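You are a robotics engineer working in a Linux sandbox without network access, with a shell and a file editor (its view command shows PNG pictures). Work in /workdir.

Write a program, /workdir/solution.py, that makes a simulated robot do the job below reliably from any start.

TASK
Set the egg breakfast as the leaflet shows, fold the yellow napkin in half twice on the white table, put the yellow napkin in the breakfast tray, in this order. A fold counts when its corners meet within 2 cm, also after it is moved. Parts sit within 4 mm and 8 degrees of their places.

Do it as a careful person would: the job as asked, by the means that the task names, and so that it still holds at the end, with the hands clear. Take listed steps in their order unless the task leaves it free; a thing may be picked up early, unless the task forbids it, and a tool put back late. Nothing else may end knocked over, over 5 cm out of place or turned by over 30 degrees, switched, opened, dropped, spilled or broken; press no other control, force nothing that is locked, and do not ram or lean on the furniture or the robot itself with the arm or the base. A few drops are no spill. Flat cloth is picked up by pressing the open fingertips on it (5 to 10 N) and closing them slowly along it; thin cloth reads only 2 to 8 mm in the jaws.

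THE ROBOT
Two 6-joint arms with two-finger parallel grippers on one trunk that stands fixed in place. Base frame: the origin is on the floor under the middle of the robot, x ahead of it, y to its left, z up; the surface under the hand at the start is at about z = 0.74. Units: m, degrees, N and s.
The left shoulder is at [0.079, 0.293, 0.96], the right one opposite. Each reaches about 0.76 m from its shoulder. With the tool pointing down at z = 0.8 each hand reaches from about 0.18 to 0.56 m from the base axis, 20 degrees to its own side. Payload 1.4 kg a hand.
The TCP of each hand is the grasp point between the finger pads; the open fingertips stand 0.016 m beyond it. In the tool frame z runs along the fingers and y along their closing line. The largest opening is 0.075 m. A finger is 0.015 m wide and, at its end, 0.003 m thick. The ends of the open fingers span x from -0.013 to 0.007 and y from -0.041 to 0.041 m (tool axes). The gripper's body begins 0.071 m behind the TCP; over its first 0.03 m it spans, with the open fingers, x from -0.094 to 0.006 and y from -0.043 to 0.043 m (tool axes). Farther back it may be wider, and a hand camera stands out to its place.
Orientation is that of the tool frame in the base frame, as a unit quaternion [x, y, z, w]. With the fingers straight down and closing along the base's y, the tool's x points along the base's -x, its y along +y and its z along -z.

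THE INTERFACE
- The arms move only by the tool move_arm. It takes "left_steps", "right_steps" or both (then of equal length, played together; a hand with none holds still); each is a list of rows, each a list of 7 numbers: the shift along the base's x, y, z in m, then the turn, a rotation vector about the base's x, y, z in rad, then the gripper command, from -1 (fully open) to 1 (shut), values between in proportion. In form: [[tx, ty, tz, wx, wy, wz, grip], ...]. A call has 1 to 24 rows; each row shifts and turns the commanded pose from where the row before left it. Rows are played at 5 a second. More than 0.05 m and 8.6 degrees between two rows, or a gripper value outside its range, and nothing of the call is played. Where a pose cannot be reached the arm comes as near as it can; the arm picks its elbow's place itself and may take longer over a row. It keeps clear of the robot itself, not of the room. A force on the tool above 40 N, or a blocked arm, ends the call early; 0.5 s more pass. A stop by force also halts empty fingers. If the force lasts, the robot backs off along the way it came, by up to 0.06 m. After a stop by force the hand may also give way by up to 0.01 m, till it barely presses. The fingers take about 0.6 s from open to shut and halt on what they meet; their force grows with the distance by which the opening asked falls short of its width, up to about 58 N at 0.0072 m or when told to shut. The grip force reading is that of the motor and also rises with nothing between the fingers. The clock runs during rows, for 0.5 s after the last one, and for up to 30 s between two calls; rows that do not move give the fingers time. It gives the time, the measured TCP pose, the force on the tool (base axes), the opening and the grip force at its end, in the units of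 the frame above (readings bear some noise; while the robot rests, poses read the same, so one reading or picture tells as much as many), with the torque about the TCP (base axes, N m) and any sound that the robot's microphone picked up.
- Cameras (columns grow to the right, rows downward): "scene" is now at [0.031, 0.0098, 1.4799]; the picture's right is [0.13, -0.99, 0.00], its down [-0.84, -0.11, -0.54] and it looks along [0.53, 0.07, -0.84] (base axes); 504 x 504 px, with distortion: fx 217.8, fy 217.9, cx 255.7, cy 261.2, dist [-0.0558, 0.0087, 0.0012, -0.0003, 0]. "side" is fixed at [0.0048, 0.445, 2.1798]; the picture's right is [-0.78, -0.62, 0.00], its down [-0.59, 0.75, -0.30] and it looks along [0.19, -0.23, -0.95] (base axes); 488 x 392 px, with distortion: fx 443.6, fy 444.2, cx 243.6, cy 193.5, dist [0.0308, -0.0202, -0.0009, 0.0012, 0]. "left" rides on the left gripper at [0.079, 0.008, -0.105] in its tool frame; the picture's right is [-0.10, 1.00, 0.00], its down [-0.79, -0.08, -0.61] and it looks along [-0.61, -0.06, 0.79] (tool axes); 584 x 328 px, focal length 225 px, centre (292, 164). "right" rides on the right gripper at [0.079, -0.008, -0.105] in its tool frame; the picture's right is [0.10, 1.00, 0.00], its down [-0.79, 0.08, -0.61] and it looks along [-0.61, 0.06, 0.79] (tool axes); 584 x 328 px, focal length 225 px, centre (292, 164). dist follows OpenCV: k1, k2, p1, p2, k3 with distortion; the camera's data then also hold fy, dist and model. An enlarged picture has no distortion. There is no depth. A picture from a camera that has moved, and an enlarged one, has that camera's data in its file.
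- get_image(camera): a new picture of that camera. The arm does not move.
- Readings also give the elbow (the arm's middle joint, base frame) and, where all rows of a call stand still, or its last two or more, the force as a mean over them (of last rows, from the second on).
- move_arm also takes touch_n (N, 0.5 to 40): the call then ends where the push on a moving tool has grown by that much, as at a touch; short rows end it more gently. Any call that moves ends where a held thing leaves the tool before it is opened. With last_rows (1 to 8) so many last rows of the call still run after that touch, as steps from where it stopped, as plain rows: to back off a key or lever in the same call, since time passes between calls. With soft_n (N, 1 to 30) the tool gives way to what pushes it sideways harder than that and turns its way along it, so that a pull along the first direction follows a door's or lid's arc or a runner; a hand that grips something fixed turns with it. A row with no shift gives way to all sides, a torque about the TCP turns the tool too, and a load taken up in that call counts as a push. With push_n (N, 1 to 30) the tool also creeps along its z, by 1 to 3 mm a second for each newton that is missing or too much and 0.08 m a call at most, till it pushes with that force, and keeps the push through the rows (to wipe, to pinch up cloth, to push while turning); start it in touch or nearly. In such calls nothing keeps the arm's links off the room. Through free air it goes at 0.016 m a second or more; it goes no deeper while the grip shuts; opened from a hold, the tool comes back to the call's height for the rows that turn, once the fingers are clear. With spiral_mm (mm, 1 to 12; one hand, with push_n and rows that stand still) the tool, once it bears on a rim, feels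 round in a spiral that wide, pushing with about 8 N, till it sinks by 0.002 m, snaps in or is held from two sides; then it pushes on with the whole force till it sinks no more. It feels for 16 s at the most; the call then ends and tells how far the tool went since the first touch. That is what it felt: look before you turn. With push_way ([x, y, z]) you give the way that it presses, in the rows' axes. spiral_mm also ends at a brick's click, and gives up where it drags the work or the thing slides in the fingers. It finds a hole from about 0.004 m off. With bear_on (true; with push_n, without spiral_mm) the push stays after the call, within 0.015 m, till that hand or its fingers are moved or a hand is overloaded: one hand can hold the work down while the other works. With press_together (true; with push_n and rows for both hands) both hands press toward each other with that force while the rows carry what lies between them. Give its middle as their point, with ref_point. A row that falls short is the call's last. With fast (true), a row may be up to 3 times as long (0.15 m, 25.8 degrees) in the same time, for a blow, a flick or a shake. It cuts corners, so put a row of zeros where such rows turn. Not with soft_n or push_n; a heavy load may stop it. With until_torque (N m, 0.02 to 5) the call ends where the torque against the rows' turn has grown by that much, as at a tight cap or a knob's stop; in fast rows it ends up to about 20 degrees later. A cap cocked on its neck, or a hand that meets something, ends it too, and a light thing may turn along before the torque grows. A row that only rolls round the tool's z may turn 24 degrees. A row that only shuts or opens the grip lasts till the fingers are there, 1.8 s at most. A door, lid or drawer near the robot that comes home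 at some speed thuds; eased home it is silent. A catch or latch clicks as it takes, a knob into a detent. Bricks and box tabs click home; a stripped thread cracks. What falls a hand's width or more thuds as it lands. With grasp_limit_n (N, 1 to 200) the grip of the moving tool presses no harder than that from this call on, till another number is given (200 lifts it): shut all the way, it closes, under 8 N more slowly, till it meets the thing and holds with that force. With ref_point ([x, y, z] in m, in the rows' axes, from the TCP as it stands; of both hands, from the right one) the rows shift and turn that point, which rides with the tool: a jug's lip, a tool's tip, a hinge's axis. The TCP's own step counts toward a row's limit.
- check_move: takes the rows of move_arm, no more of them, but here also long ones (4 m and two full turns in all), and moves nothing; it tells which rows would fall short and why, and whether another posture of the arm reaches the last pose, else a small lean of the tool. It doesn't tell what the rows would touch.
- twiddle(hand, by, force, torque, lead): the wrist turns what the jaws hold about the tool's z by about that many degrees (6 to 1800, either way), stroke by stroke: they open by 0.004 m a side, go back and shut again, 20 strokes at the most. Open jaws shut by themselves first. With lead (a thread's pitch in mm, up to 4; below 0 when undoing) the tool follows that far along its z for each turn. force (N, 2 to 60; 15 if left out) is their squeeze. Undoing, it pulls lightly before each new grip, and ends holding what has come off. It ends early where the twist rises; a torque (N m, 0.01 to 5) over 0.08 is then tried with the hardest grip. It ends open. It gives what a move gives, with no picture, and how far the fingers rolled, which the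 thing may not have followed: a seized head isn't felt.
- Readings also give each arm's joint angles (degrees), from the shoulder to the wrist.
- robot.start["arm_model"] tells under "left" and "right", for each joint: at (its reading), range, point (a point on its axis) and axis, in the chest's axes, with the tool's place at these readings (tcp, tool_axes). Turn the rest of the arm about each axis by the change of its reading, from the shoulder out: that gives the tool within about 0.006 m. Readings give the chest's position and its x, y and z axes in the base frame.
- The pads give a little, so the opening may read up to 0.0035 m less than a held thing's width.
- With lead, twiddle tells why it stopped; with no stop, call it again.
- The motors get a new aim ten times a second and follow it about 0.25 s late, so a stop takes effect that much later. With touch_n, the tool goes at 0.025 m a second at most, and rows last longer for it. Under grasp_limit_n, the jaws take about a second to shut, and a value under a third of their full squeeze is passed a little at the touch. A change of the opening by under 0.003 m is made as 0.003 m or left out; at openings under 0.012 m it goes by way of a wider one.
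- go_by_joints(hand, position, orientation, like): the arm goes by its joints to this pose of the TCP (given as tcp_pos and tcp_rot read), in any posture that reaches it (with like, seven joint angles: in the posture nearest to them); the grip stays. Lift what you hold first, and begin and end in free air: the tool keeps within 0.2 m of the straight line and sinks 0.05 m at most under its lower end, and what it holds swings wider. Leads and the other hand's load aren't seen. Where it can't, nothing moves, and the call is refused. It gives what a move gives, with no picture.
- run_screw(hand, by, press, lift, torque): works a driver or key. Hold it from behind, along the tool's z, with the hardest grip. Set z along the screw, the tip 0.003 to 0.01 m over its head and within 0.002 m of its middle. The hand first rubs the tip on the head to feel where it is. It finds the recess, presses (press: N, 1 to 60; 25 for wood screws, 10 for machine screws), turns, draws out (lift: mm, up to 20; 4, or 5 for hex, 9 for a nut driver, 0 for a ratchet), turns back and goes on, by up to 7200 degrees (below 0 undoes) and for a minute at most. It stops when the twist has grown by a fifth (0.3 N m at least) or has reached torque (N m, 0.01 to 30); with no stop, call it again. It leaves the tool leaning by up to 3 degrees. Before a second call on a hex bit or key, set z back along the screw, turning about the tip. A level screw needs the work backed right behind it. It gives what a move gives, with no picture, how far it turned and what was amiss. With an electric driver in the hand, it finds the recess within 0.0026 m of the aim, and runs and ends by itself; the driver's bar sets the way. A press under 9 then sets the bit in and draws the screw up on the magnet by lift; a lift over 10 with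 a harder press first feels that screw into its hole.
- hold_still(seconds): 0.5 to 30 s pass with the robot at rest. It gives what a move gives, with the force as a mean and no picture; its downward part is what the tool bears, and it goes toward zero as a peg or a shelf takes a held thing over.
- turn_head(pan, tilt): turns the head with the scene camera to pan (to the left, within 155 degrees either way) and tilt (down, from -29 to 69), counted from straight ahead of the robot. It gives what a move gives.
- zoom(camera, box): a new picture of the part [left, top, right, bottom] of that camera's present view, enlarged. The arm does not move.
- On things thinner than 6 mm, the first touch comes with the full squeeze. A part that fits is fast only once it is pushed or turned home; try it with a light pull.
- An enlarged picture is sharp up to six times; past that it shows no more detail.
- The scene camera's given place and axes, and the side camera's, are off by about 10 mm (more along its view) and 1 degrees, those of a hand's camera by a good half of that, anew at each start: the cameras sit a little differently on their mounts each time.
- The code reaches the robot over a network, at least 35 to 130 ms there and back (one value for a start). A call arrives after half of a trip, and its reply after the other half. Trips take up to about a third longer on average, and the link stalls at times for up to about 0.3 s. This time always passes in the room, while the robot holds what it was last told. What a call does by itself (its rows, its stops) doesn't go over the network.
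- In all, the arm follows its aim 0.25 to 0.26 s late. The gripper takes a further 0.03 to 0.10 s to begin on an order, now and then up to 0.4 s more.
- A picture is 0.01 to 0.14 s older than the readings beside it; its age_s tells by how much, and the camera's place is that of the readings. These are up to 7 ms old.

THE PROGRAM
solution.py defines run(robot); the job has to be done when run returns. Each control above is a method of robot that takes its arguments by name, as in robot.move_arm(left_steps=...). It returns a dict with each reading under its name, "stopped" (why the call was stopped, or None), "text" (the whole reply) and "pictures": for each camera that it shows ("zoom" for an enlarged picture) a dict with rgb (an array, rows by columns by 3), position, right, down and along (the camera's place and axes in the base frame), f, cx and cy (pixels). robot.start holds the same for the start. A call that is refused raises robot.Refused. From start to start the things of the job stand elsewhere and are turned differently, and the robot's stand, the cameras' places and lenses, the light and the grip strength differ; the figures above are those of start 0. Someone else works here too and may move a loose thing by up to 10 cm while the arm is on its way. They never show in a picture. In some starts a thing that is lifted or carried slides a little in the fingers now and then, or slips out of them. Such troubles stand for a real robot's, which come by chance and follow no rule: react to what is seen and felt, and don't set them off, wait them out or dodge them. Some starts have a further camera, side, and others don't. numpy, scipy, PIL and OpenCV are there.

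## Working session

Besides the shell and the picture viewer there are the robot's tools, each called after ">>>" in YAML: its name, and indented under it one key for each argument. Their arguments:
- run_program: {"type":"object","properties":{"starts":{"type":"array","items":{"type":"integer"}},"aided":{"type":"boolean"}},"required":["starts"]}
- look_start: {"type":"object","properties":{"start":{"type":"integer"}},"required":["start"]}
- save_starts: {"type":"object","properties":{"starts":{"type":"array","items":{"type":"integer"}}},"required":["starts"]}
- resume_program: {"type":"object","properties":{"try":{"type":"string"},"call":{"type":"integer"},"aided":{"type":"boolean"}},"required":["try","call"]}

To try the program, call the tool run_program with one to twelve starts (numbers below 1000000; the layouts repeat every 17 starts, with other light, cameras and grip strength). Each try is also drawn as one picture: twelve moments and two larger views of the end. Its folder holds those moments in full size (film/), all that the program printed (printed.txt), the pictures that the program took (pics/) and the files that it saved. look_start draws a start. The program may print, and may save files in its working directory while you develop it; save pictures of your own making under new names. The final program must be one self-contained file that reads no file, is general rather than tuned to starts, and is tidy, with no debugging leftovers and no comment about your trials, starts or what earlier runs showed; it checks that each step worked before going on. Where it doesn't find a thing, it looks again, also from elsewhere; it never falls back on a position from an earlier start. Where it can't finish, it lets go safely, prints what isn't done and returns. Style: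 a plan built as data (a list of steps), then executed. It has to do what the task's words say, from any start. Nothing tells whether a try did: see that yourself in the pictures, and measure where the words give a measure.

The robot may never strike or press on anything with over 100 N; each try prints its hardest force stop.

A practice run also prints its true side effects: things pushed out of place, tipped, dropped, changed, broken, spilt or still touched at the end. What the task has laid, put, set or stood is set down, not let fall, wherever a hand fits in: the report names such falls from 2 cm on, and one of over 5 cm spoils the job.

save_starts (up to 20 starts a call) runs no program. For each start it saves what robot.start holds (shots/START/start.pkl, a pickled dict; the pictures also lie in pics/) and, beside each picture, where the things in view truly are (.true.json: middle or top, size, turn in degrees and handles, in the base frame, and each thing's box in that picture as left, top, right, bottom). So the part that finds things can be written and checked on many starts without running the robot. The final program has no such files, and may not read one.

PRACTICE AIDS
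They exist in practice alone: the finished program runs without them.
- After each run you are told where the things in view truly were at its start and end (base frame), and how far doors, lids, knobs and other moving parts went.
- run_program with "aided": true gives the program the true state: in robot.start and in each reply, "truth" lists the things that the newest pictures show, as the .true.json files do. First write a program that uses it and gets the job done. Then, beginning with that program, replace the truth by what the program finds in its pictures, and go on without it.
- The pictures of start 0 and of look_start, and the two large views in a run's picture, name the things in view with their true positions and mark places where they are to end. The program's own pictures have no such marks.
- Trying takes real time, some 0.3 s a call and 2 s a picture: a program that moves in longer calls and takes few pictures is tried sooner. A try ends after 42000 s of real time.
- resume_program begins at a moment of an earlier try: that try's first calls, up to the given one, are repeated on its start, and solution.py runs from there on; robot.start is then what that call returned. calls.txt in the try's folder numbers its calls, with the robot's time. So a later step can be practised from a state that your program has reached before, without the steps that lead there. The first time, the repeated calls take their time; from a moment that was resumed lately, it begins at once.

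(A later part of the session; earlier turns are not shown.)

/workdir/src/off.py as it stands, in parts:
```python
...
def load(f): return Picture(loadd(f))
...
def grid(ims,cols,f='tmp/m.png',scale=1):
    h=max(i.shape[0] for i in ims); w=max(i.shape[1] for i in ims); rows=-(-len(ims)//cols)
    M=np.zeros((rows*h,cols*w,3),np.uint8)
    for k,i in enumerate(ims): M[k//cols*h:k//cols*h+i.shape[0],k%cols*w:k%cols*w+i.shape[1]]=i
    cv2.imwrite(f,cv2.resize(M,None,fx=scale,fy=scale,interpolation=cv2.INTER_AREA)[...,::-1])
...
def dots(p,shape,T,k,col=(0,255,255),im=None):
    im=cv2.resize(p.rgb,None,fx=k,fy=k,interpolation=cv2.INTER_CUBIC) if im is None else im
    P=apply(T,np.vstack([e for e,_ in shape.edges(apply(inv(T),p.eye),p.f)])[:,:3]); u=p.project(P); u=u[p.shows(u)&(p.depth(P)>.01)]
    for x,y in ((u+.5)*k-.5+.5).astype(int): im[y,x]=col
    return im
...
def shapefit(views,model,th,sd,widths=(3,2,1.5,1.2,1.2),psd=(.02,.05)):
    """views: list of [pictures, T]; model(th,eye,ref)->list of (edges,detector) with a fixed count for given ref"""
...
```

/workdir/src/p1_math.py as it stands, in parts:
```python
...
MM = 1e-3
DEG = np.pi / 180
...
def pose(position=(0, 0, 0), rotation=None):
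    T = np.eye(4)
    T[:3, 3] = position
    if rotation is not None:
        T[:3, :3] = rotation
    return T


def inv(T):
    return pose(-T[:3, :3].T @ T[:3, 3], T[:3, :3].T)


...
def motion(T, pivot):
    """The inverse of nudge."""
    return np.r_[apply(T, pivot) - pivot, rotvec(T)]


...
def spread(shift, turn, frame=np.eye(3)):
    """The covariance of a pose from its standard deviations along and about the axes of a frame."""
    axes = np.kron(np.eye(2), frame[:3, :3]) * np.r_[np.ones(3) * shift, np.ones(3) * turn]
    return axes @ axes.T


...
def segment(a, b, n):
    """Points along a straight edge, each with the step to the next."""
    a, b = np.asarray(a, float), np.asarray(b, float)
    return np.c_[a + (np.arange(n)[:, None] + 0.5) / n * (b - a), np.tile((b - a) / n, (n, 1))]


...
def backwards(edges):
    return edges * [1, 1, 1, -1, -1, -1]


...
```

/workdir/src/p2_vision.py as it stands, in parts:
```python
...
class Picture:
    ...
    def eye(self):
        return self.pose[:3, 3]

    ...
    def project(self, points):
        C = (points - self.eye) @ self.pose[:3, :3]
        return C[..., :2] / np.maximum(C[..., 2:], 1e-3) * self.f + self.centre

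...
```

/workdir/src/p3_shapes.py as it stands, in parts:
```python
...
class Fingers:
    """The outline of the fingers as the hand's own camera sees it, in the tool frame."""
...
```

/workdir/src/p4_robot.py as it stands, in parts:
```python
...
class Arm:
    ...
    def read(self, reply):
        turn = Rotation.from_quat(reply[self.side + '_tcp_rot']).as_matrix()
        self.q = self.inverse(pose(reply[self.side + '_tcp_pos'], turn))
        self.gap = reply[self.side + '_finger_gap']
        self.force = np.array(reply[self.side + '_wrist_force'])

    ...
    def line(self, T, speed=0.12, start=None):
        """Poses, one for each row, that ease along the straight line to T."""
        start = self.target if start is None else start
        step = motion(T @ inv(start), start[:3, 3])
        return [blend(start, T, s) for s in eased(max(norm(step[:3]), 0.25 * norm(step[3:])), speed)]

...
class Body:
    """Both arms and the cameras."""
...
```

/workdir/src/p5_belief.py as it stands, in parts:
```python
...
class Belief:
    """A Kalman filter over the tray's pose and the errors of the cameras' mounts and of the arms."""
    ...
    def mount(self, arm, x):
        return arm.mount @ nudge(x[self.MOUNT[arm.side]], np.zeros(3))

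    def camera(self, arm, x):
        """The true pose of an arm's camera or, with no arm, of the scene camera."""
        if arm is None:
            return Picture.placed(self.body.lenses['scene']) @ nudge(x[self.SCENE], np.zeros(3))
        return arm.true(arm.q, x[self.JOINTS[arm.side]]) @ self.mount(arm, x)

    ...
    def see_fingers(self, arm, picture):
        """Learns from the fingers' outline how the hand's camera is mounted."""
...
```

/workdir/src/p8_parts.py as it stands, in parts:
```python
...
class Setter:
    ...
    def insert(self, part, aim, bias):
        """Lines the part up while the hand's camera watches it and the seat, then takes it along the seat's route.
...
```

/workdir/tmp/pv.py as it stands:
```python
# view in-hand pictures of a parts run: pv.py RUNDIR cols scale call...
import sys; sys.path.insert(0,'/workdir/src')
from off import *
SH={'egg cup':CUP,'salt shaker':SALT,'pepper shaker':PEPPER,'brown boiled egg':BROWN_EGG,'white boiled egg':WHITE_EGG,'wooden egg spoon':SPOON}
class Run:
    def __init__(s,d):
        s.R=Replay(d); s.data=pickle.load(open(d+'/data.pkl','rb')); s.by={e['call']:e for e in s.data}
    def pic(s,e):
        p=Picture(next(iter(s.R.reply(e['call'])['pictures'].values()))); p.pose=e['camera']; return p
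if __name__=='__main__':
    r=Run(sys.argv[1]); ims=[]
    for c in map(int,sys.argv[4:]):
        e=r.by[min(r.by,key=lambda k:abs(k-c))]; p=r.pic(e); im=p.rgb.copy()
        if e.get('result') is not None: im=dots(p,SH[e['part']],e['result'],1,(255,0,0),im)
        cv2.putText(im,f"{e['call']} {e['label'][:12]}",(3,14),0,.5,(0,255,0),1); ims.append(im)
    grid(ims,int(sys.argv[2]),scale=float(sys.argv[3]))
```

View /workdir/tmp/m.png

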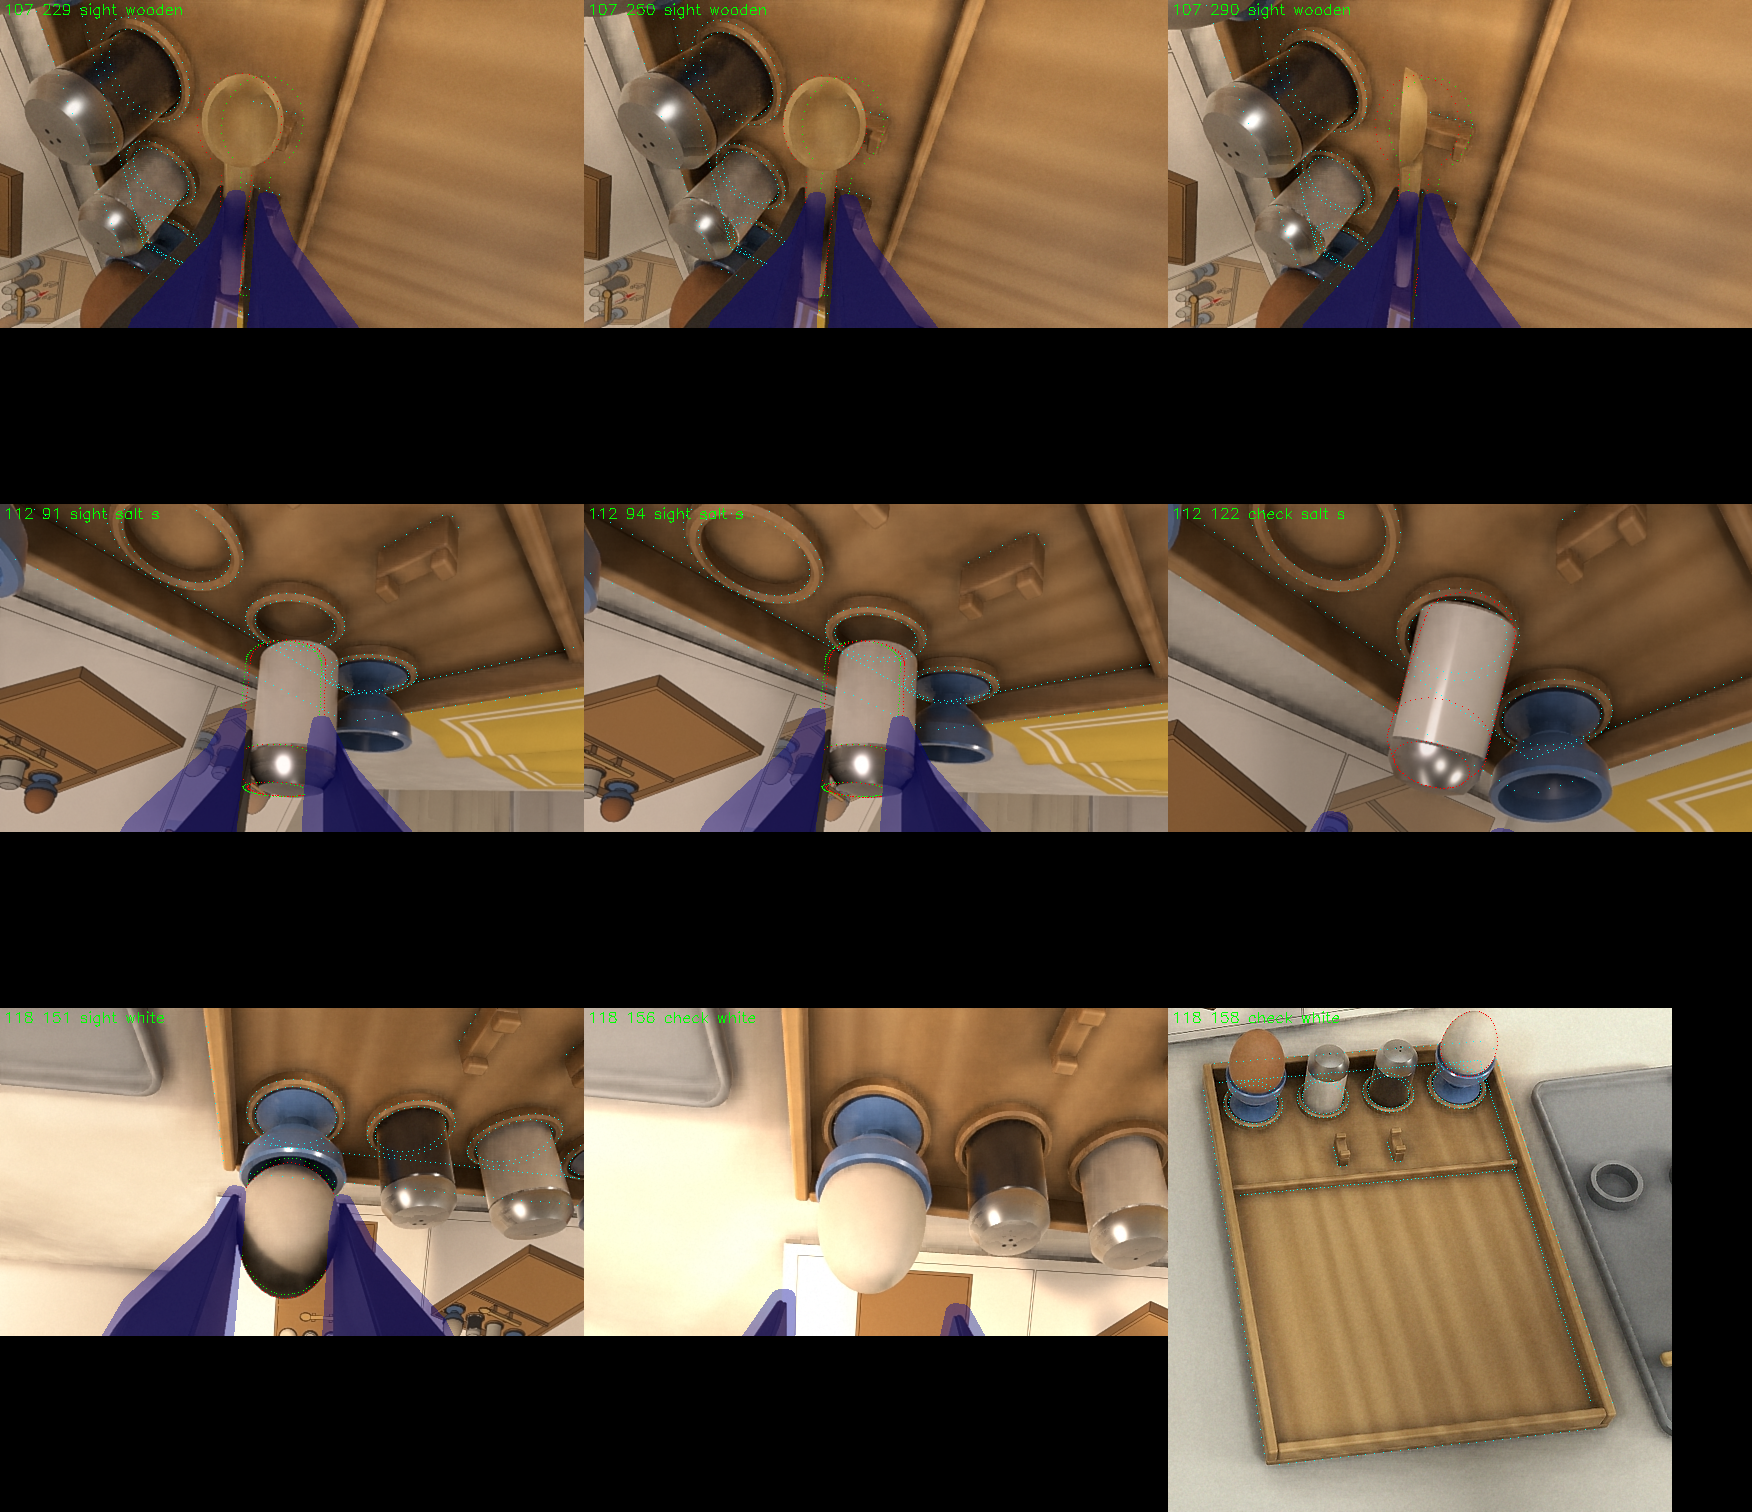

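```bash
cd /workdir && cat src/p2*.py
```

```text
# ---------------------------------------------------------------- pictures and outline fitting

class Picture:
    """An undistorted picture.  Its channels are log brightness, log red/blue and log red/green."""

    def __init__(self, data):
        self.rgb = data['rgb']
        self.size = np.array(self.rgb.shape[1::-1])
        self.pose = self.placed(data)
        self.f, self.centre = data['f'], np.array([data['cx'], data['cy']]) - 0.5
        log = np.log(cv2.GaussianBlur(self.rgb.astype(np.float32), (0, 0), 0.7) + 12)
        self.channels = np.dstack([log.mean(2), log[..., 0] - log[..., 2], log[..., 0] - log[..., 1]])
        self.blocked, self.blurred = np.zeros(self.rgb.shape[:2], np.uint8), {}

    @staticmethod
    def placed(data):
        """The camera's pose as the robot gives it."""
        axes = np.array([data['right'], data['down'], data['along']]).T
        return pose(data['position'], Rotation.from_matrix(axes).as_matrix())

    def copy(self):
        other = copy.copy(self)
        other.blocked = self.blocked.copy()
        return other

    @property
    def eye(self):
        return self.pose[:3, 3]

    def depth(self, points):
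        return (points - self.eye) @ self.pose[:3, 2]

    def project(self, points):
        C = (points - self.eye) @ self.pose[:3, :3]
        return C[..., :2] / np.maximum(C[..., 2:], 1e-3) * self.f + self.centre

    def onto(self, pixels, z):
        """Where the pixels' rays meet the level plane at height z."""
        flat = (np.asarray(pixels, float) - self.centre) / self.f
        rays = flat @ self.pose[:3, :2].T + self.pose[:3, 2]
        return self.eye + rays * ((z - self.eye[2]) / rays[..., 2:])

    def scale(self, point):
        """Pixels to the metre at a point."""
        return self.f / max(float(self.depth(point)), 0.08)

    def slopes(self, blur):
        """The steps of the channels to the right and downwards, at a scale of so many pixels."""
        blur = 0.8 * 1.4 ** round(np.log(max(blur / 0.8, 1)) / np.log(1.4))
        if blur not in self.blurred:
            smooth = cv2.GaussianBlur(self.channels, (0, 0), np.sqrt(blur ** 2 - 0.49))
            self.blurred[blur] = [np.gradient(smooth, axis=axis) * np.float32(blur / 0.8) for axis in (1, 0)]
        return self.blurred[blur]

    def white(self):
        """The channels of the white table, which is most of what is bright at its height."""
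        pixels = self.project(lattice(np.arange(0.3, 0.66, 0.01)[:, None] * X + TABLE * Z,
                                      np.arange(-0.7, 0.3, 0.01)[:, None] * Y))
        values = sample(self.channels, pixels[None, self.shows(pixels)])[0]
        values = values[values[:, 1] <= np.percentile(values[:, 1], 20) + 0.3]
        return np.median(values[values[:, 0] >= np.median(values[:, 0])], axis=0)

    def shows(self, pixels, border=3):
        inside = ((pixels > border) & (pixels < self.size - 1 - border)).all(-1)
        at = np.clip(pixels, 0, self.size - 1).astype(int)
        return inside & (self.blocked[at[..., 1], at[..., 0]] == 0)

    def block(self, points, grow=2):
        """Rules out the part of the picture that a convex body covers."""
        points = points[self.depth(points) > 0.01]
        if len(points) > 2:
            hull = cv2.convexHull(np.clip(self.project(points), -3e4, 3e4).astype(np.int32))
            cv2.fillConvexPoly(self.blocked, hull, 1)
            cv2.polylines(self.blocked, [hull], True, 1, 2 * int(grow) + 1)


def sample(image, pixels):
    pixels = pixels.astype(np.float32)
    return cv2.remap(image, pixels[..., 0], pixels[..., 1], cv2.INTER_LINEAR, borderMode=cv2.BORDER_REPLICATE)


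# Edges run so that the body is on their left as the camera sees it.  An edge detector gets the steps
# of the channels across an edge, from the body outwards, and tells how much each looks like its edge.

def any_edge(step):
    return (step[..., 0] / 0.035) ** 2 + (step[..., 1] / 0.03) ** 2


def lit_edge(step):
    return (np.minimum(step[..., 0], -0.3 * step[..., 0]) / 0.03) ** 2


def dark_edge(step):
    return (np.maximum(step[..., 0], 0) / 0.08) ** 2


def gated(step, colour_change):
    """Edges count as far as the colour changes across them in the expected way."""
    return np.clip(5 * uniform_filter1d(colour_change, 5, axis=-1), 0, 1) ** 2 * any_edge(step)


def wood_edge(step):
    return gated(step, (0.17 * step[..., 1] - step[..., 2]) / 0.11)


def blue_edge(step):
    return gated(step, step[..., 1] / 0.3)


def golden_edge(step):
    return gated(step, -np.minimum(step[..., 0], step[..., 1]) / 0.3)


# A tint is a pixel's channels less those of the white table.

def redness(tint):
    return tint[..., 2] - 0.17 * tint[..., 1]


def is_blue(tint):
    return tint[..., 1] < -0.2


def is_brown(tint):
    return (tint[..., 1] > 0.35) & (redness(tint) > 0.14)


def is_golden(tint):
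    return (tint[..., 1] > 0.25) & (np.abs(redness(tint) - 0.07) < 0.06)


def is_wood(tint):
    return (tint[..., 1] > 0.3) & (redness(tint) > 0.05)


def is_dark(tint):
    return (np.abs(tint[..., 1] - 0.15) < 0.45) & (tint[..., 0] < -0.9)


def is_pale(tint):
    return (np.abs(tint[..., 1] - 0.08) < 0.18) & (tint[..., 0] > -0.7)


def is_ivory(tint):
    return (np.abs(tint[..., 1] - 0.1) < 0.12) & (tint[..., 0] > -0.65)


class Edges:
    """Model edges laid over one picture, with the edge strength found along each one's normal."""

    def __init__(self, picture, T, edges, detector, reach):
        points = apply(T, edges[:, :3])
        pixels = picture.project(points)
        seen = picture.shows(pixels) & (picture.depth(points) > 0.02)
        self.picture, self.points, self.pixels = picture, points[seen], pixels[seen]
        self.count = int(seen.sum())
        if self.count:
            step = 10 * (picture.project(self.points + 0.1 * edges[seen, 3:] @ T[:3, :3].T) - self.pixels)
            along, self.share = unit(step), np.minimum(np.linalg.norm(step, axis=1) / 5, 1)
            self.normal = np.c_[-along[:, 1], along[:, 0]]
            stops = np.arange(-reach - 0.5, reach + 1)
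            across = self.pixels[:, None] + stops[:, None] * self.normal[:, None]
            values = sum(sample(picture.channels, across + k * along[:, None]) for k in (-1.5, 0, 1.5)) / 3
            self.offsets = stops[1:] - 0.5
            self.strength = detector(np.diff(values, axis=1)) * picture.shows(across[:, 1:], 1)

    def pull(self, x, pivot, width):
        """Normal equations that draw the edges, moved by x, to the picture's edges nearby."""
        picture, points = self.picture, apply(nudge(x, pivot), self.points)
        pixels = picture.project(points)
        offset = ((pixels - self.pixels) * self.normal).sum(1)
        weights = self.strength * np.exp(-0.5 * ((self.offsets - offset[:, None]) / width) ** 2)
        total = weights.sum(1)
        miss = weights @ self.offsets / (total + 1e-12) - offset
        trust = self.share * total / (total + 1) / (1 + (2 * miss / width) ** 2)
        inward = -((pixels - picture.centre) * self.normal).sum(1)
        gradient = np.c_[picture.f * self.normal, inward] @ picture.pose[:3, :3].T / picture.depth(points)[:, None]
        J = np.c_[gradient, np.cross(points - pivot - x[:3], gradient)]
        return J.T @ (J * trust[:, None]), J.T @ (trust * miss), trust.sum()


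class Fit:
    """A shape's pose, refined from T by its edges in some pictures.

    The covariance is that of a motion about the pivot.  The search starts from the motion x, `within` so many
    metres of the model's edges.  support is the share of the visible model edges that the pictures bear out.
    """

    def __init__(self, shape, pictures, T, covariance, within, pivot=None, x=np.zeros(6)):
        self.pivot = T[:3, 3] if pivot is None else pivot
        prior = np.linalg.inv(covariance)
        self.information, self.support, self.count = np.zeros((6, 6)), 0.0, 0
        scales = [p.scale(T[:3, 3]) for p in pictures]
        width = within / 2
        while True:
            widths = [max(width * scale, 1.2) for scale in scales]
            now = nudge(x, self.pivot) @ T
            sets = [(Edges(p, now, edges, detector, int(2.5 * w + 2)), w) for p, w in zip(pictures, widths)
                    for edges, detector in shape.edges(apply(inv(now), p.eye), p.f)]
            sets = [(edges, w) for edges, w in sets if edges.count]
            if not sets:
                break
            start, pivot_now = x.copy(), self.pivot + x[:3]
            for _ in range(5):
                pulls = [(edges.pull(x - start, pivot_now, w), 1 / w ** 2) for edges, w in sets]
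                self.information = sum(p[0] * weight for p, weight in pulls)
                drive = sum(p[1] * weight for p, weight in pulls)
                x = x + np.linalg.solve(self.information + prior, drive - prior @ x)
            self.count = sum(edges.share.sum() for edges, _ in sets)
            self.support = sum(p[2] for p, _ in pulls) / self.count
            if max(widths) <= 1.2:
                break
            width /= 2
        self.x, self.pose = x, nudge(x, self.pivot) @ T
        self.covariance = np.linalg.inv(self.information + prior)
        self.strain = float(x @ prior @ x)


def match(picture, shape, T, shifts, grain, sides=1):
    """How far a picture bears out a shape's outline at T, for each of some shifts that lie a grain apart.

    The outline is divided into `sides` by its direction, and the weakest of them count most.
    """
    right, down = picture.slopes(0.55 * grain * picture.scale(T[:3, 3]))
    score, seen, whole = np.zeros((len(shifts), sides)), np.zeros((len(shifts), sides)), np.full(sides, 1e-9)
    for edges, detector in shape.edges(apply(inv(T), picture.eye), picture.f):
        edges = edges[::1 + len(edges) // 48]
        if len(edges):
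            points = apply(T, edges[:, :3])
            step = picture.project(points + edges[:, 3:] @ T[:3, :3].T) - picture.project(points)
            side = (np.arctan2(step[:, 1], step[:, 0]) / (2 * np.pi) * sides % sides).astype(int) % sides
            weight = np.linalg.norm(step, axis=1)[:, None] * np.eye(sides)[side]
            cos, sin = unit(step).T[..., None].astype(np.float32)
            pixels = picture.project(points + shifts[:, None])
            dx, dy, shown = sample(right, pixels), sample(down, pixels), picture.shows(pixels)
            across, along = detector(cos * dy - sin * dx), any_edge(cos * dx + sin * dy)
            score += (shown * across / (across + 6 * along + 0.5)) @ weight
            seen, whole = seen + shown @ weight, whole + weight.sum(0)
    shares = np.sqrt(whole) / np.sqrt(whole).sum()
    return 1 / (1 / (score / np.maximum(seen, (0.6 if sides == 1 else 0.9) * whole) + 0.1) @ shares) - 0.1


def seek(picture, shape, T, doubt, pivot, reach, ways=(X, Y), turns=np.zeros((1, 3))):
    """Fits a shape from the best of some poses round T: turned about the pivot, and shifted by up to the reach."""
    grain = max(reach / 8, 1.5 / picture.scale(pivot))
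    steps = np.arange(-int(reach / grain), int(reach / grain) + 1)[:, None] * grain
    shifts, starts, scores = lattice(steps * ways[0], steps * ways[1]), [], []
    for turn in turns:
        motions = np.c_[shifts, np.tile(turn, (len(shifts), 1))]
        strain = (motions @ np.linalg.inv(doubt) * motions).sum(1)
        scores.append(match(picture, shape, nudge(np.r_[0, 0, 0, turn], pivot) @ T, shifts, grain) - strain / 300)
        starts.append(motions)
    return Fit(shape, [picture], T, doubt, 2 * grain, pivot, np.vstack(starts)[np.argmax(scores)])


def likelier(fitted, usual, unusual):
    """The fit for the usual case, unless it is poor and the fit for the unusual one is clearly better."""
    fit = fitted(usual)
    if fit.support > 0.78:
        return fit
    other = fitted(unusual)
    return other if other.support > fit.support + 0.1 else fit
```

```bash
cd /workdir && sed -n '/^class Fingers/,$p' src/p3*.py; sed -n '/^class Spoon/,/^class Back/p' src/p3*.py; head -12 runs/027_start107/log.txt | cut -c1-200; sed -n 1,24p runs/027_start107/calls.txt | tr '\n' ';'
```

```text
class Fingers:
    """The outline of the fingers as the hand's own camera sees it, in the tool frame."""
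    BACK = np.array([[6, 2.66, 15.5], [5.4, 7.58, -9.8], [5.6, 22.03, -45]]) * MM
    HULL = np.array([[7, 0, 16], [7, 3, 16], [-5, 0, 16], [-13, 0, 8], [-42, 0, -20], [7, 7.6, -10]]) * MM
    ROOT = np.array([[7, 0, -10], [7, 7.6, -10], [-32, 0, -10], [7, 23, -45], [7, 0, -70], [7, 25, -70],
                     [-94, 0, -60], [-94, 23, -70], [-42, 0, -20]]) * MM
    PALM = box(-94, 7, -44, 44, -100, -61) * MM

    def __init__(self, gap):
        self.gap = gap

    def both(self, points):
        return [(points + self.gap / 2 * Y) * [1, side, 1] for side in (-1, 1)]

    def hulls(self):
        return self.both(self.HULL) + self.both(self.ROOT) + [self.PALM]

    def edges(self, eye, f):
        found = []
        for side, (tip, knee, root) in zip((-1, 1), self.both(self.BACK)):
            end = np.array([6 * MM, side * (self.gap / 2 + 1.5 * MM), 16 * MM])
            edges = np.vstack([segment(root, knee, 18)[3:-1], segment(knee, tip, 10)[1:-1],
                               segment(end + side * 0.5 * MM * Y, end - side * 0.5 * MM * Y, 3)])
            found.append(edges if side > 0 else backwards(edges))
        return [(np.vstack(found), dark_edge)]

class Spoon:
    """The egg spoon: x runs from its middle towards the bowl, and z from the handle's underside."""
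    END, NECK, HALF, ROUND = -56.5 * MM, 24.4 * MM, np.array([0, 5.05, 2.15]) * MM, 1.5 * MM
    BOWL, BOWL_HALF = np.array([40.9, 0, 5.7]) * MM, np.array([15.6, 11.7, 1]) * MM
    AXIS, width, radius, middle, waist = 0, 10 * MM, 12 * MM, 2.5 * MM * Z, 2.5 * MM * Z

    def __init__(self, colour):
        self.colour = colour
        self.rim = circle(np.zeros(3), 1, 40) * np.tile(self.BOWL_HALF, 2) + np.r_[self.BOWL, 0, 0, 0]
        self.surface = np.vstack([self.rim[::4, :3]] + [box(x, x + 20 * MM, -5 * MM, 5 * MM, 0, 5 * MM)
                                                        for x in (self.END, -10 * MM)])

    def core(self, eye):
        return np.array([[x, 0, 5] for x in (-48, -32, -16, 0, 16, 34, 46)]) * MM

    def lying(self, turn):
        return pose(rotation=rot(turn * Z))

    def stances(self):
        return [self.lying(turn) for turn in np.arange(72) * 5 * DEG]

    def holds(self):
        return [(held_at(self.waist, pointing(yaw, tilt * DEG), np.array([1, 0, depth]) * MM), (tilt / 25) ** 2 + cost)
                for yaw in (0, np.pi) for tilt in (-24, -12, 0, 12, 24) for depth, cost in ((11.5, 0), (14, 6))]

    def turns(self, T, loosely):
        """It is set down rolled about its handle, with one edge first, and then settles flat."""
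        rolls, best, scale = ([14, 21, 27, 33, 39], 25, 4) if loosely else ([0, -12, 12], 0, 2)
        edge = -4 * MM * Y if loosely else self.waist
        return [(T @ nudge(np.r_[0, 0, 0, roll * DEG * X], edge), ((roll - best) / scale) ** 2) for roll in rolls]

    def miss(self, T, goal):
        return apply(goal, self.waist) - apply(T, self.waist), rotvec(goal @ inv(T))

    def distance(self, points):
        return np.minimum(outside(points, [self.END, -self.HALF[1], 0], [self.NECK, self.HALF[1], 2 * self.HALF[2]]),
                          outside(points, self.BOWL * X - self.BOWL_HALF, self.BOWL + self.BOWL_HALF))

    def edges(self, eye, f):
        found = [self.rim[(self.rim[:, 0] > self.NECK + 5 * MM)]]
        for way in (X, -X):
            out = unit(np.cross(way, eye - self.middle))
            at = self.middle + np.sign(out) * (self.HALF - self.ROUND) * [0, 1, 1] + self.ROUND * out
            ends = [at + (self.END + 2 * MM) * X, at + (self.NECK - 2 * MM) * X]
            found.append(segment(*ends[::int(way[0])], 32))
        top = self.END * X + (self.middle + np.sign(eye[0] - self.END) * (self.HALF - 0.5 * MM) * Z)
        found.append(segment(top + 3 * MM * Y, top - 3 * MM * Y, 4))
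        return [(np.vstack(found), golden_edge)]


class Backdrop:
[4 t=7 r=35] tray [ 9.6 -3.   0.   0.   0.  -9.1]
[6 t=7 r=118] survey 2 [(9, 0), (10, 0), (9, 0), (9, 0), (5, 0), (13, 0), (16, 0)]
[12 t=36 r=192] calib 3 tray [  1.4  -2.1   0.    0.    0.  -10.5]
[15 t=42 r=259] survey 2 [(4, 0), (4, 0), (4, 0), (5, 0), (7, 0), (8, 0), (12, 0)]
[15 t=42 r=259] == egg cup
[18 t=65 r=333]   inspect [0.85, 0.85, 0.27, 0.27]  err[4.2, -6.4, -2.2] tilt 1/0 
[20 t=69 r=349]   follow [0.75, 0.75]  err[1.4, -7.9, -2.3] tilt 1/0 tool[7.6, 1.5, 17.0]
[22 t=71 r=357]   follow [0.73, 0.73]  err[1.3, -7.8, -2.4] tilt 1/0 tool[0.4, 0.2, 8.7]
[23 t=73 r=367] picked gap 45.2 tilt 41 q [-12, 21, 140, -19, -3, 9] place q [25, 64, 58, 21, -1, 4] 
[27 t=79 r=403]   sight [0.45, 0.46] T0.60 err[-3.4, -0.4, -0.9] tilt 6/7 off[-2.7, 9.8, 23.4] 6d held[1.1, -1.3, 8.4] true[1.0, 8.2, 24.2]
[30 t=81 r=413]   sight [0.46, 0.53] T0.61 err[-3.4, -0.7, -0.1] tilt 8/8 off[-0.2, 3.2, 8.4] 8d held[1.8, -1.4, 7.3] true[4.0, 1.2, 8.2]
[33 t=82 r=423]   sight [0.45, 0.47] T0.56 err[-4.0, 0.0, -0.5] tilt 7/8 off[-0.4, 3.5, 10.0] 7d held[0.6, -1.3, 8.6] true[5.0, 1.2, 10.2]
1 4.1 s move_arm;2 7.3 s move_arm;3 7.3 s zoom;4 7.7 s zoom;5 8.0 s zoom;6 8.1 s zoom;7 31.1 s move_arm;8 31.2 s get_image;9 33.4 s move_arm;10 33.4 s get_image;11 36.5 s move_arm;12 36.5 s get_image;13 41.7 s move_arm;14 41.8 s zoom;15 42.0 s zoom;16 63.7 s move_arm;17 65.0 s move_arm;18 65.1 s zoom;19 69.2 s move_arm;20 69.2 s zoom;21 70.7 s move_arm;22 70.7 s zoom;23 72.6 s move_arm;24 75.8 s move_arm;
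```

```bash
cd /workdir && cat > tmp/tf.py <<'E'
# finger calibration test on the calibration pictures of runs
import sys; sys.path.insert(0,'/workdir/tmp'); sys.path.insert(0,'/workdir/src')
from pv import *
ims=[]
for d in sorted(glob.glob(f'runs/{sys.argv[1]}_start*')):
    if len(sys.argv)>2 and d.split('start')[1] not in sys.argv[2:]: continue
    r=Run(d); body=Body(r.R); b=Belief(body); arm=body.right; out=[]
    es=[e for e in r.data if e['side']=='right'][:3]
    last=lambda k:next(r.R.log[j][2] for j in range(k,-1,-1) if 'right_tcp_pos' in r.R.log[j][2])
    for e in es:
        arm.read(last(e['call'])); p=r.pic(e); p.pose=b.camera(arm,b.x)
        f=b.see_fingers(arm,p); out.append((f and round(f.support,2), (b.x[b.MOUNT['right']]*[1e3,1e3,1e3,57,57,57]).round(1).tolist()))
    e=[e for e in r.data if e['side']=='right'][-1]; used=motion(inv(arm.mount)@inv(e['tool'])@e['camera'],np.zeros(3))*[1e3,1e3,1e3,57,57,57]
    print(d[-3:],[o[0] for o in out],out[0][1],out[-1][1],'used',used.round(1).tolist())
    ims.append(dots(p,Fingers(arm.gap),p.pose@inv(b.mount(arm,b.x)),1,(255,0,0))[130:])
grid(ims,3)
E
python3 tmp/tf.py 027
```

```text
102 [0.91, 0.9, 0.93] [2.5, 3.7, 6.3, -0.0, 0.1, -0.0] [2.5, 3.4, 7.6, 0.1, 0.1, 0.0] used [2.0, 3.8, 6.9, 0.2, 0.3, 0.1]
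103 [0.71, 0.84, 0.93] [1.9, -0.4, -9.4, 0.1, 0.0, -0.0] [2.0, 2.0, -16.9, 0.2, 0.1, 0.0] used [2.1, 2.4, -20.3, -0.1, -0.0, -0.0]
104 [0.92, 0.95, 0.95] [-0.3, 3.1, -5.2, 0.0, -0.0, -0.0] [-0.3, 3.9, -7.2, 0.0, 0.0, 0.0] used [-0.4, 4.3, -9.3, -0.2, 0.1, 0.1]
105 [0.93, 0.95, 0.96] [-1.0, 2.0, -0.9, 0.1, -0.0, 0.0] [-1.0, 2.4, -1.6, 0.2, -0.0, 0.0] used [-0.6, 2.9, -3.7, 0.1, -0.2, -0.0]
107 [0.53, 0.54, 0.49] [1.2, -0.4, -3.2, 0.0, 0.1, 0.0] [1.1, -0.1, -4.6, -0.0, 0.0, 0.0] used [3.5, -3.8, 9.8, -0.3, -0.3, 0.0]
108 [0.94, 0.94, 0.96] [-6.2, 2.6, 5.6, -0.1, -0.2, -0.0] [-6.3, 2.6, 5.6, -0.0, -0.3, -0.1] used [-5.3, 3.1, 4.3, -0.0, -0.7, -0.3]
110 [0.89, 0.9, 0.94] [0.3, -2.5, -5.5, 0.1, -0.0, -0.1] [0.3, -2.4, -5.7, 0.1, -0.0, -0.1] used [1.3, -2.4, -6.8, -0.0, -0.6, -0.4]
111 [0.95, 0.97, 0.97] [-2.4, -0.1, -3.6, 0.1, -0.1, 0.1] [-2.5, 0.2, -4.3, 0.1, -0.0, 0.1] used [-2.8, 0.3, -6.6, -0.2, 0.1, 0.2]
112 [0.44, 0.45, 0.5] [0.9, -1.0, 5.4, -0.0, -0.0, -0.1] [0.9, -1.9, 8.1, -0.0, -0.1, -0.2] used [-0.5, 1.0, -3.3, -0.1, 0.1, -0.2]
115 [0.94, 0.91, 0.97] [-0.7, -1.5, -1.2, 0.1, -0.1, -0.1] [-0.6, -1.5, -1.0, 0.1, -0.1, -0.3] used [-0.2, -0.6, -3.5, 0.2, -0.3, -0.4]
116 [0.92, 0.9, 0.97] [2.3, 1.6, 5.9, -0.1, 0.1, 0.1] [2.3, 1.4, 6.3, -0.0, 0.1, 0.1] used [2.4, 2.0, 4.1, -0.2, 0.1, 0.1]
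118 [0.92, 0.94, 0.93] [1.1, -2.0, -5.0, 0.1, 0.1, 0.1] [1.0, -1.7, -5.4, 0.2, 0.1, 0.1] used [1.4, -0.9, -7.3, 0.3, -0.0, 0.1]
```

View /workdir/tmp/m.png

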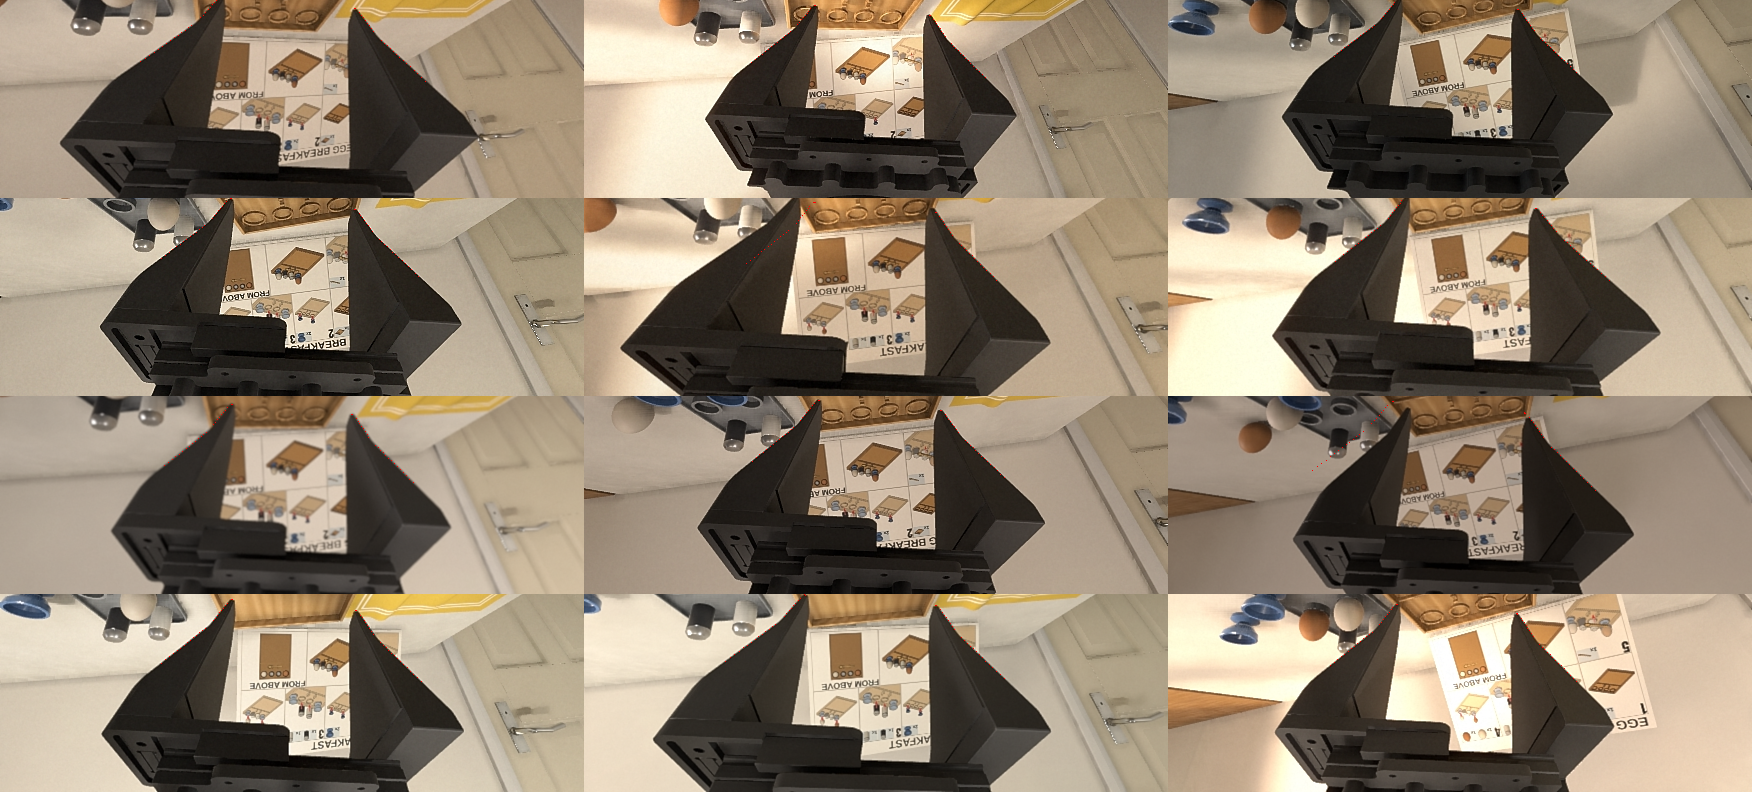

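```bash
cd /workdir && sed -n 70,90p src/off.py; cat > tmp/tf2.py <<'E'
import sys; sys.path.insert(0,'/workdir/tmp'); sys.path.insert(0,'/workdir/src')
from pv import *
def calib(d):
    r=Run(d); body=Body(r.R); b=Belief(body); arm=body.right
    es=[e for e in r.data if e['side']=='right'][:3]
    last=lambda k:next(r.R.log[j][2] for j in range(k,-1,-1) if 'right_tcp_pos' in r.R.log[j][2])
    ps=[]
    for e in es:
        arm.read(last(e['call'])); p=r.pic(e); p.pose=b.camera(arm,b.x); f=b.see_fingers(arm,p); ps.append(p)
    for p in ps: p.pose=b.mount(arm,b.x)
    return ps,arm.gap,f and f.support
if __name__=='__main__':
    ps,gap,s=calib('runs/027_start105'); p=ps[2]; k=3
    im=cv2.resize((255*(p.rgb/255)**0.5).astype(np.uint8),None,fx=k,fy=k,interpolation=cv2.INTER_CUBIC)
    F=Fingers(gap)
    def ln(a,b,col): 
        for s in (-1,1):
            P=(np.array([a,b])*MM+gap/2*Y)*[1,s,1]; u=((p.project(P)+.5)*k-.5).astype(int); cv2.line(im,tuple(map(int,u[0])),tuple(map(int,u[1])),col,1)
    ln([6,2.66,15.5],[5.4,7.58,-9.8],(255,0,0)); ln([5.4,7.58,-9.8],[5.6,22.03,-45],(255,0,0)); ln([5.6,22.03,-45],[5.6,22,-61],(0,255,0)); ln([5.6,22,-61],[-30,22,-61],(0,255,0)); ln([-5,0,16],[-42,0,-20],(0,255,255)); ln([7,0,16],[7,0,-61],(255,255,0))
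    cv2.imwrite('tmp/m.png',im[130*k:,60*k:520*k,::-1])
E
python3 tmp/tf2.py
```

```text
                    Js.append(np.array(J).T); rs.append(r); ws.append(w)
            if not Js: continue
            J=np.vstack(Js); r=np.concatenate(rs); w=np.concatenate(ws)/.5**2; ss+=(w*r*r).sum(); sw+=w.sum()
            A=J.T@(J*w[:,None]); b=-J.T@(w*r); A[:6,:6]+=np.linalg.inv(v[2] if len(v)>2 else spread(*psd))
            Ai=np.linalg.inv(A[:6,:6]); N+=A[6:,6:]-A[6:,:6]@Ai@A[:6,6:]; g+=b[6:]-A[6:,:6]@Ai@b[:6]; keep.append((v,Ai,A[:6,6:],b[:6]))
        d=np.linalg.solve(N,g); th+=d
        for v,Ai,B,b in keep: v[1]=nudge(Ai@(b-B@d),v[1][:3,3])@v[1]
    print('rms px',round(np.sqrt(ss/sw),3),'\n th',th,'\n sd',np.sqrt(np.diag(np.linalg.inv(N))))
    return th
```

View /workdir/tmp/m.png

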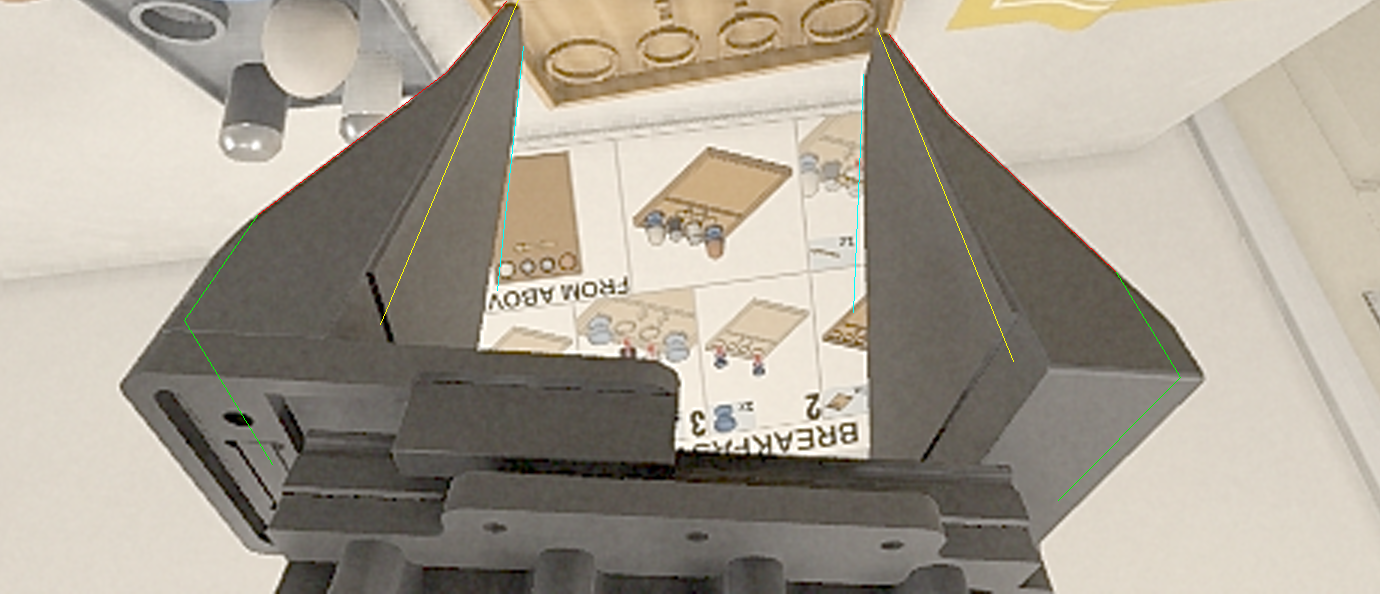

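```bash
cd /workdir && cat > tmp/tf3.py <<'E'
import sys; sys.path.insert(0,'/workdir/tmp')
from tf2 import *
views=[]; 
for d in sorted(glob.glob('runs/02[67]_start*')):
    ps,gap,s=calib(d)
    if s and s>.85: views.append([ps[1:],np.eye(4),spread(4*MM,.3*DEG)]); print(d[-3:],gap,end='; ')
pickle.dump(views,open('tmp/fviews.pkl','wb'))
E
python3 tmp/tf3.py; cat > tmp/tf4.py <<'E'
import sys; sys.path.insert(0,'/workdir/tmp')
from tf2 import *
views=pickle.load(open('tmp/fviews.pkl','rb')); F=Fingers(.075)
def model(th,eye,ref):
    found=[F.edges(eye,0)[0][0]]
    for side in (-1,1):
        P=lambda x,y,z:np.array([x,side*(37.5+y),z])*MM
        e=[segment(P(-6+th[0],th[1],13),P(-42+th[2],th[3],-20),16)]
        y,z=th[4:6] if side>0 else th[6:8]
        e.append(segment(P(-35,y,z),P(2,y+th[8],z),12))
        e=np.vstack(e); found.append(e if side>0 else backwards(e))
    return [(np.vstack(found),dark_edge)]
th=shapefit(views,model,[0,0,0,1.5,24,-61,24,-70,0],[2,2,4,2,3,3,3,3,1],widths=(5,4,3,2,1.5,1.2,1.2))
print(np.array([motion(v[1],v[0][0].eye)*[1e3,1e3,1e3,57,57,57] for v in views]).round(1))
class M:
    def edges(s,eye,f): return model(th,eye,th)
grid([dots(v[0][1],M(),v[1],2,(255,0,0))[240:,100:1060] for v in views[:4]],2)
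E
python3 tmp/tf4.py
```

```text
100 0.0751; 101 0.075; t85 0.0749; t87 0.075; t88 0.0749; t89 0.075; t91 0.0751; t93 0.0751; t94 0.0749; t95 0.075; t98 0.0749; t99 0.075; 102 0.0749; 103 0.0749; 104 0.0749; 105 0.075; 108 0.075; 110 0.075; 111 0.0752; 115 0.0749; 116 0.075; 118 0.0749; rms px 0.335 
 th [ -1.09  -0.27   2.38   1.88  22.72 -61.79  22.44 -67.36   0.38] 
 sd [0.81 0.18 0.67 0.15 0.46 0.33 0.38 0.29 0.05]
[[ 0.1  0.2  0.3  0.1 -0.1  0. ]
 [-0.2  0.4  0.1 -0.2  0.1  0.3]
 [ 0.7  1.6 -1.1  1.2 -0.2  0.1]
 [ 0.2  1.1  0.2  0.3 -0.2  0.4]
 [ 0.4  0.3  0.3  0.1 -0.3  0.1]
 [ 0.4  0.6  0.5  0.1 -0.3  0.2]
 [ 1.1  1.2 -0.7  0.2 -0.4  0.5]
 [-1.  -2.   0.2 -0.5  0.4 -0.6]
 [-0.5 -1.3  0.6 -0.4  0.1 -0.4]
 [ 0.1 -0.9 -0.1 -0.2 -0.  -0.3]
 [ 1.   0.3 -0.6 -0.1 -0.4  0.2]
 [-0.7  1.2  0.5  0.2  0.4  0.5]
 [ 1.1  0.3 -0.6  0.1 -0.5  0.1]
 [-1.5 -6.2  0.2 -0.9  0.4 -2.2]
 [ 0.6 -4.2 -0.1 -0.2 -0.5 -1.7]
 [ 0.8 -1.   0.1 -0.3 -0.5 -0.3]
 [ 0.3  0.   0.  -0.1 -0.1  0.1]
 [-1.9 -6.1 -1.5 -0.7  1.  -2.3]
 [ 0.3 -0.   0.4 -0.1 -0.2  0. ]
 [ 0.3  0.1  0.2 -0.1 -0.2  0.2]
 [ 0.4  1.  -0.2  0.2 -0.2  0.4]
 [ 0.6  0.1  0.7 -0.1 -0.4  0. ]]
```

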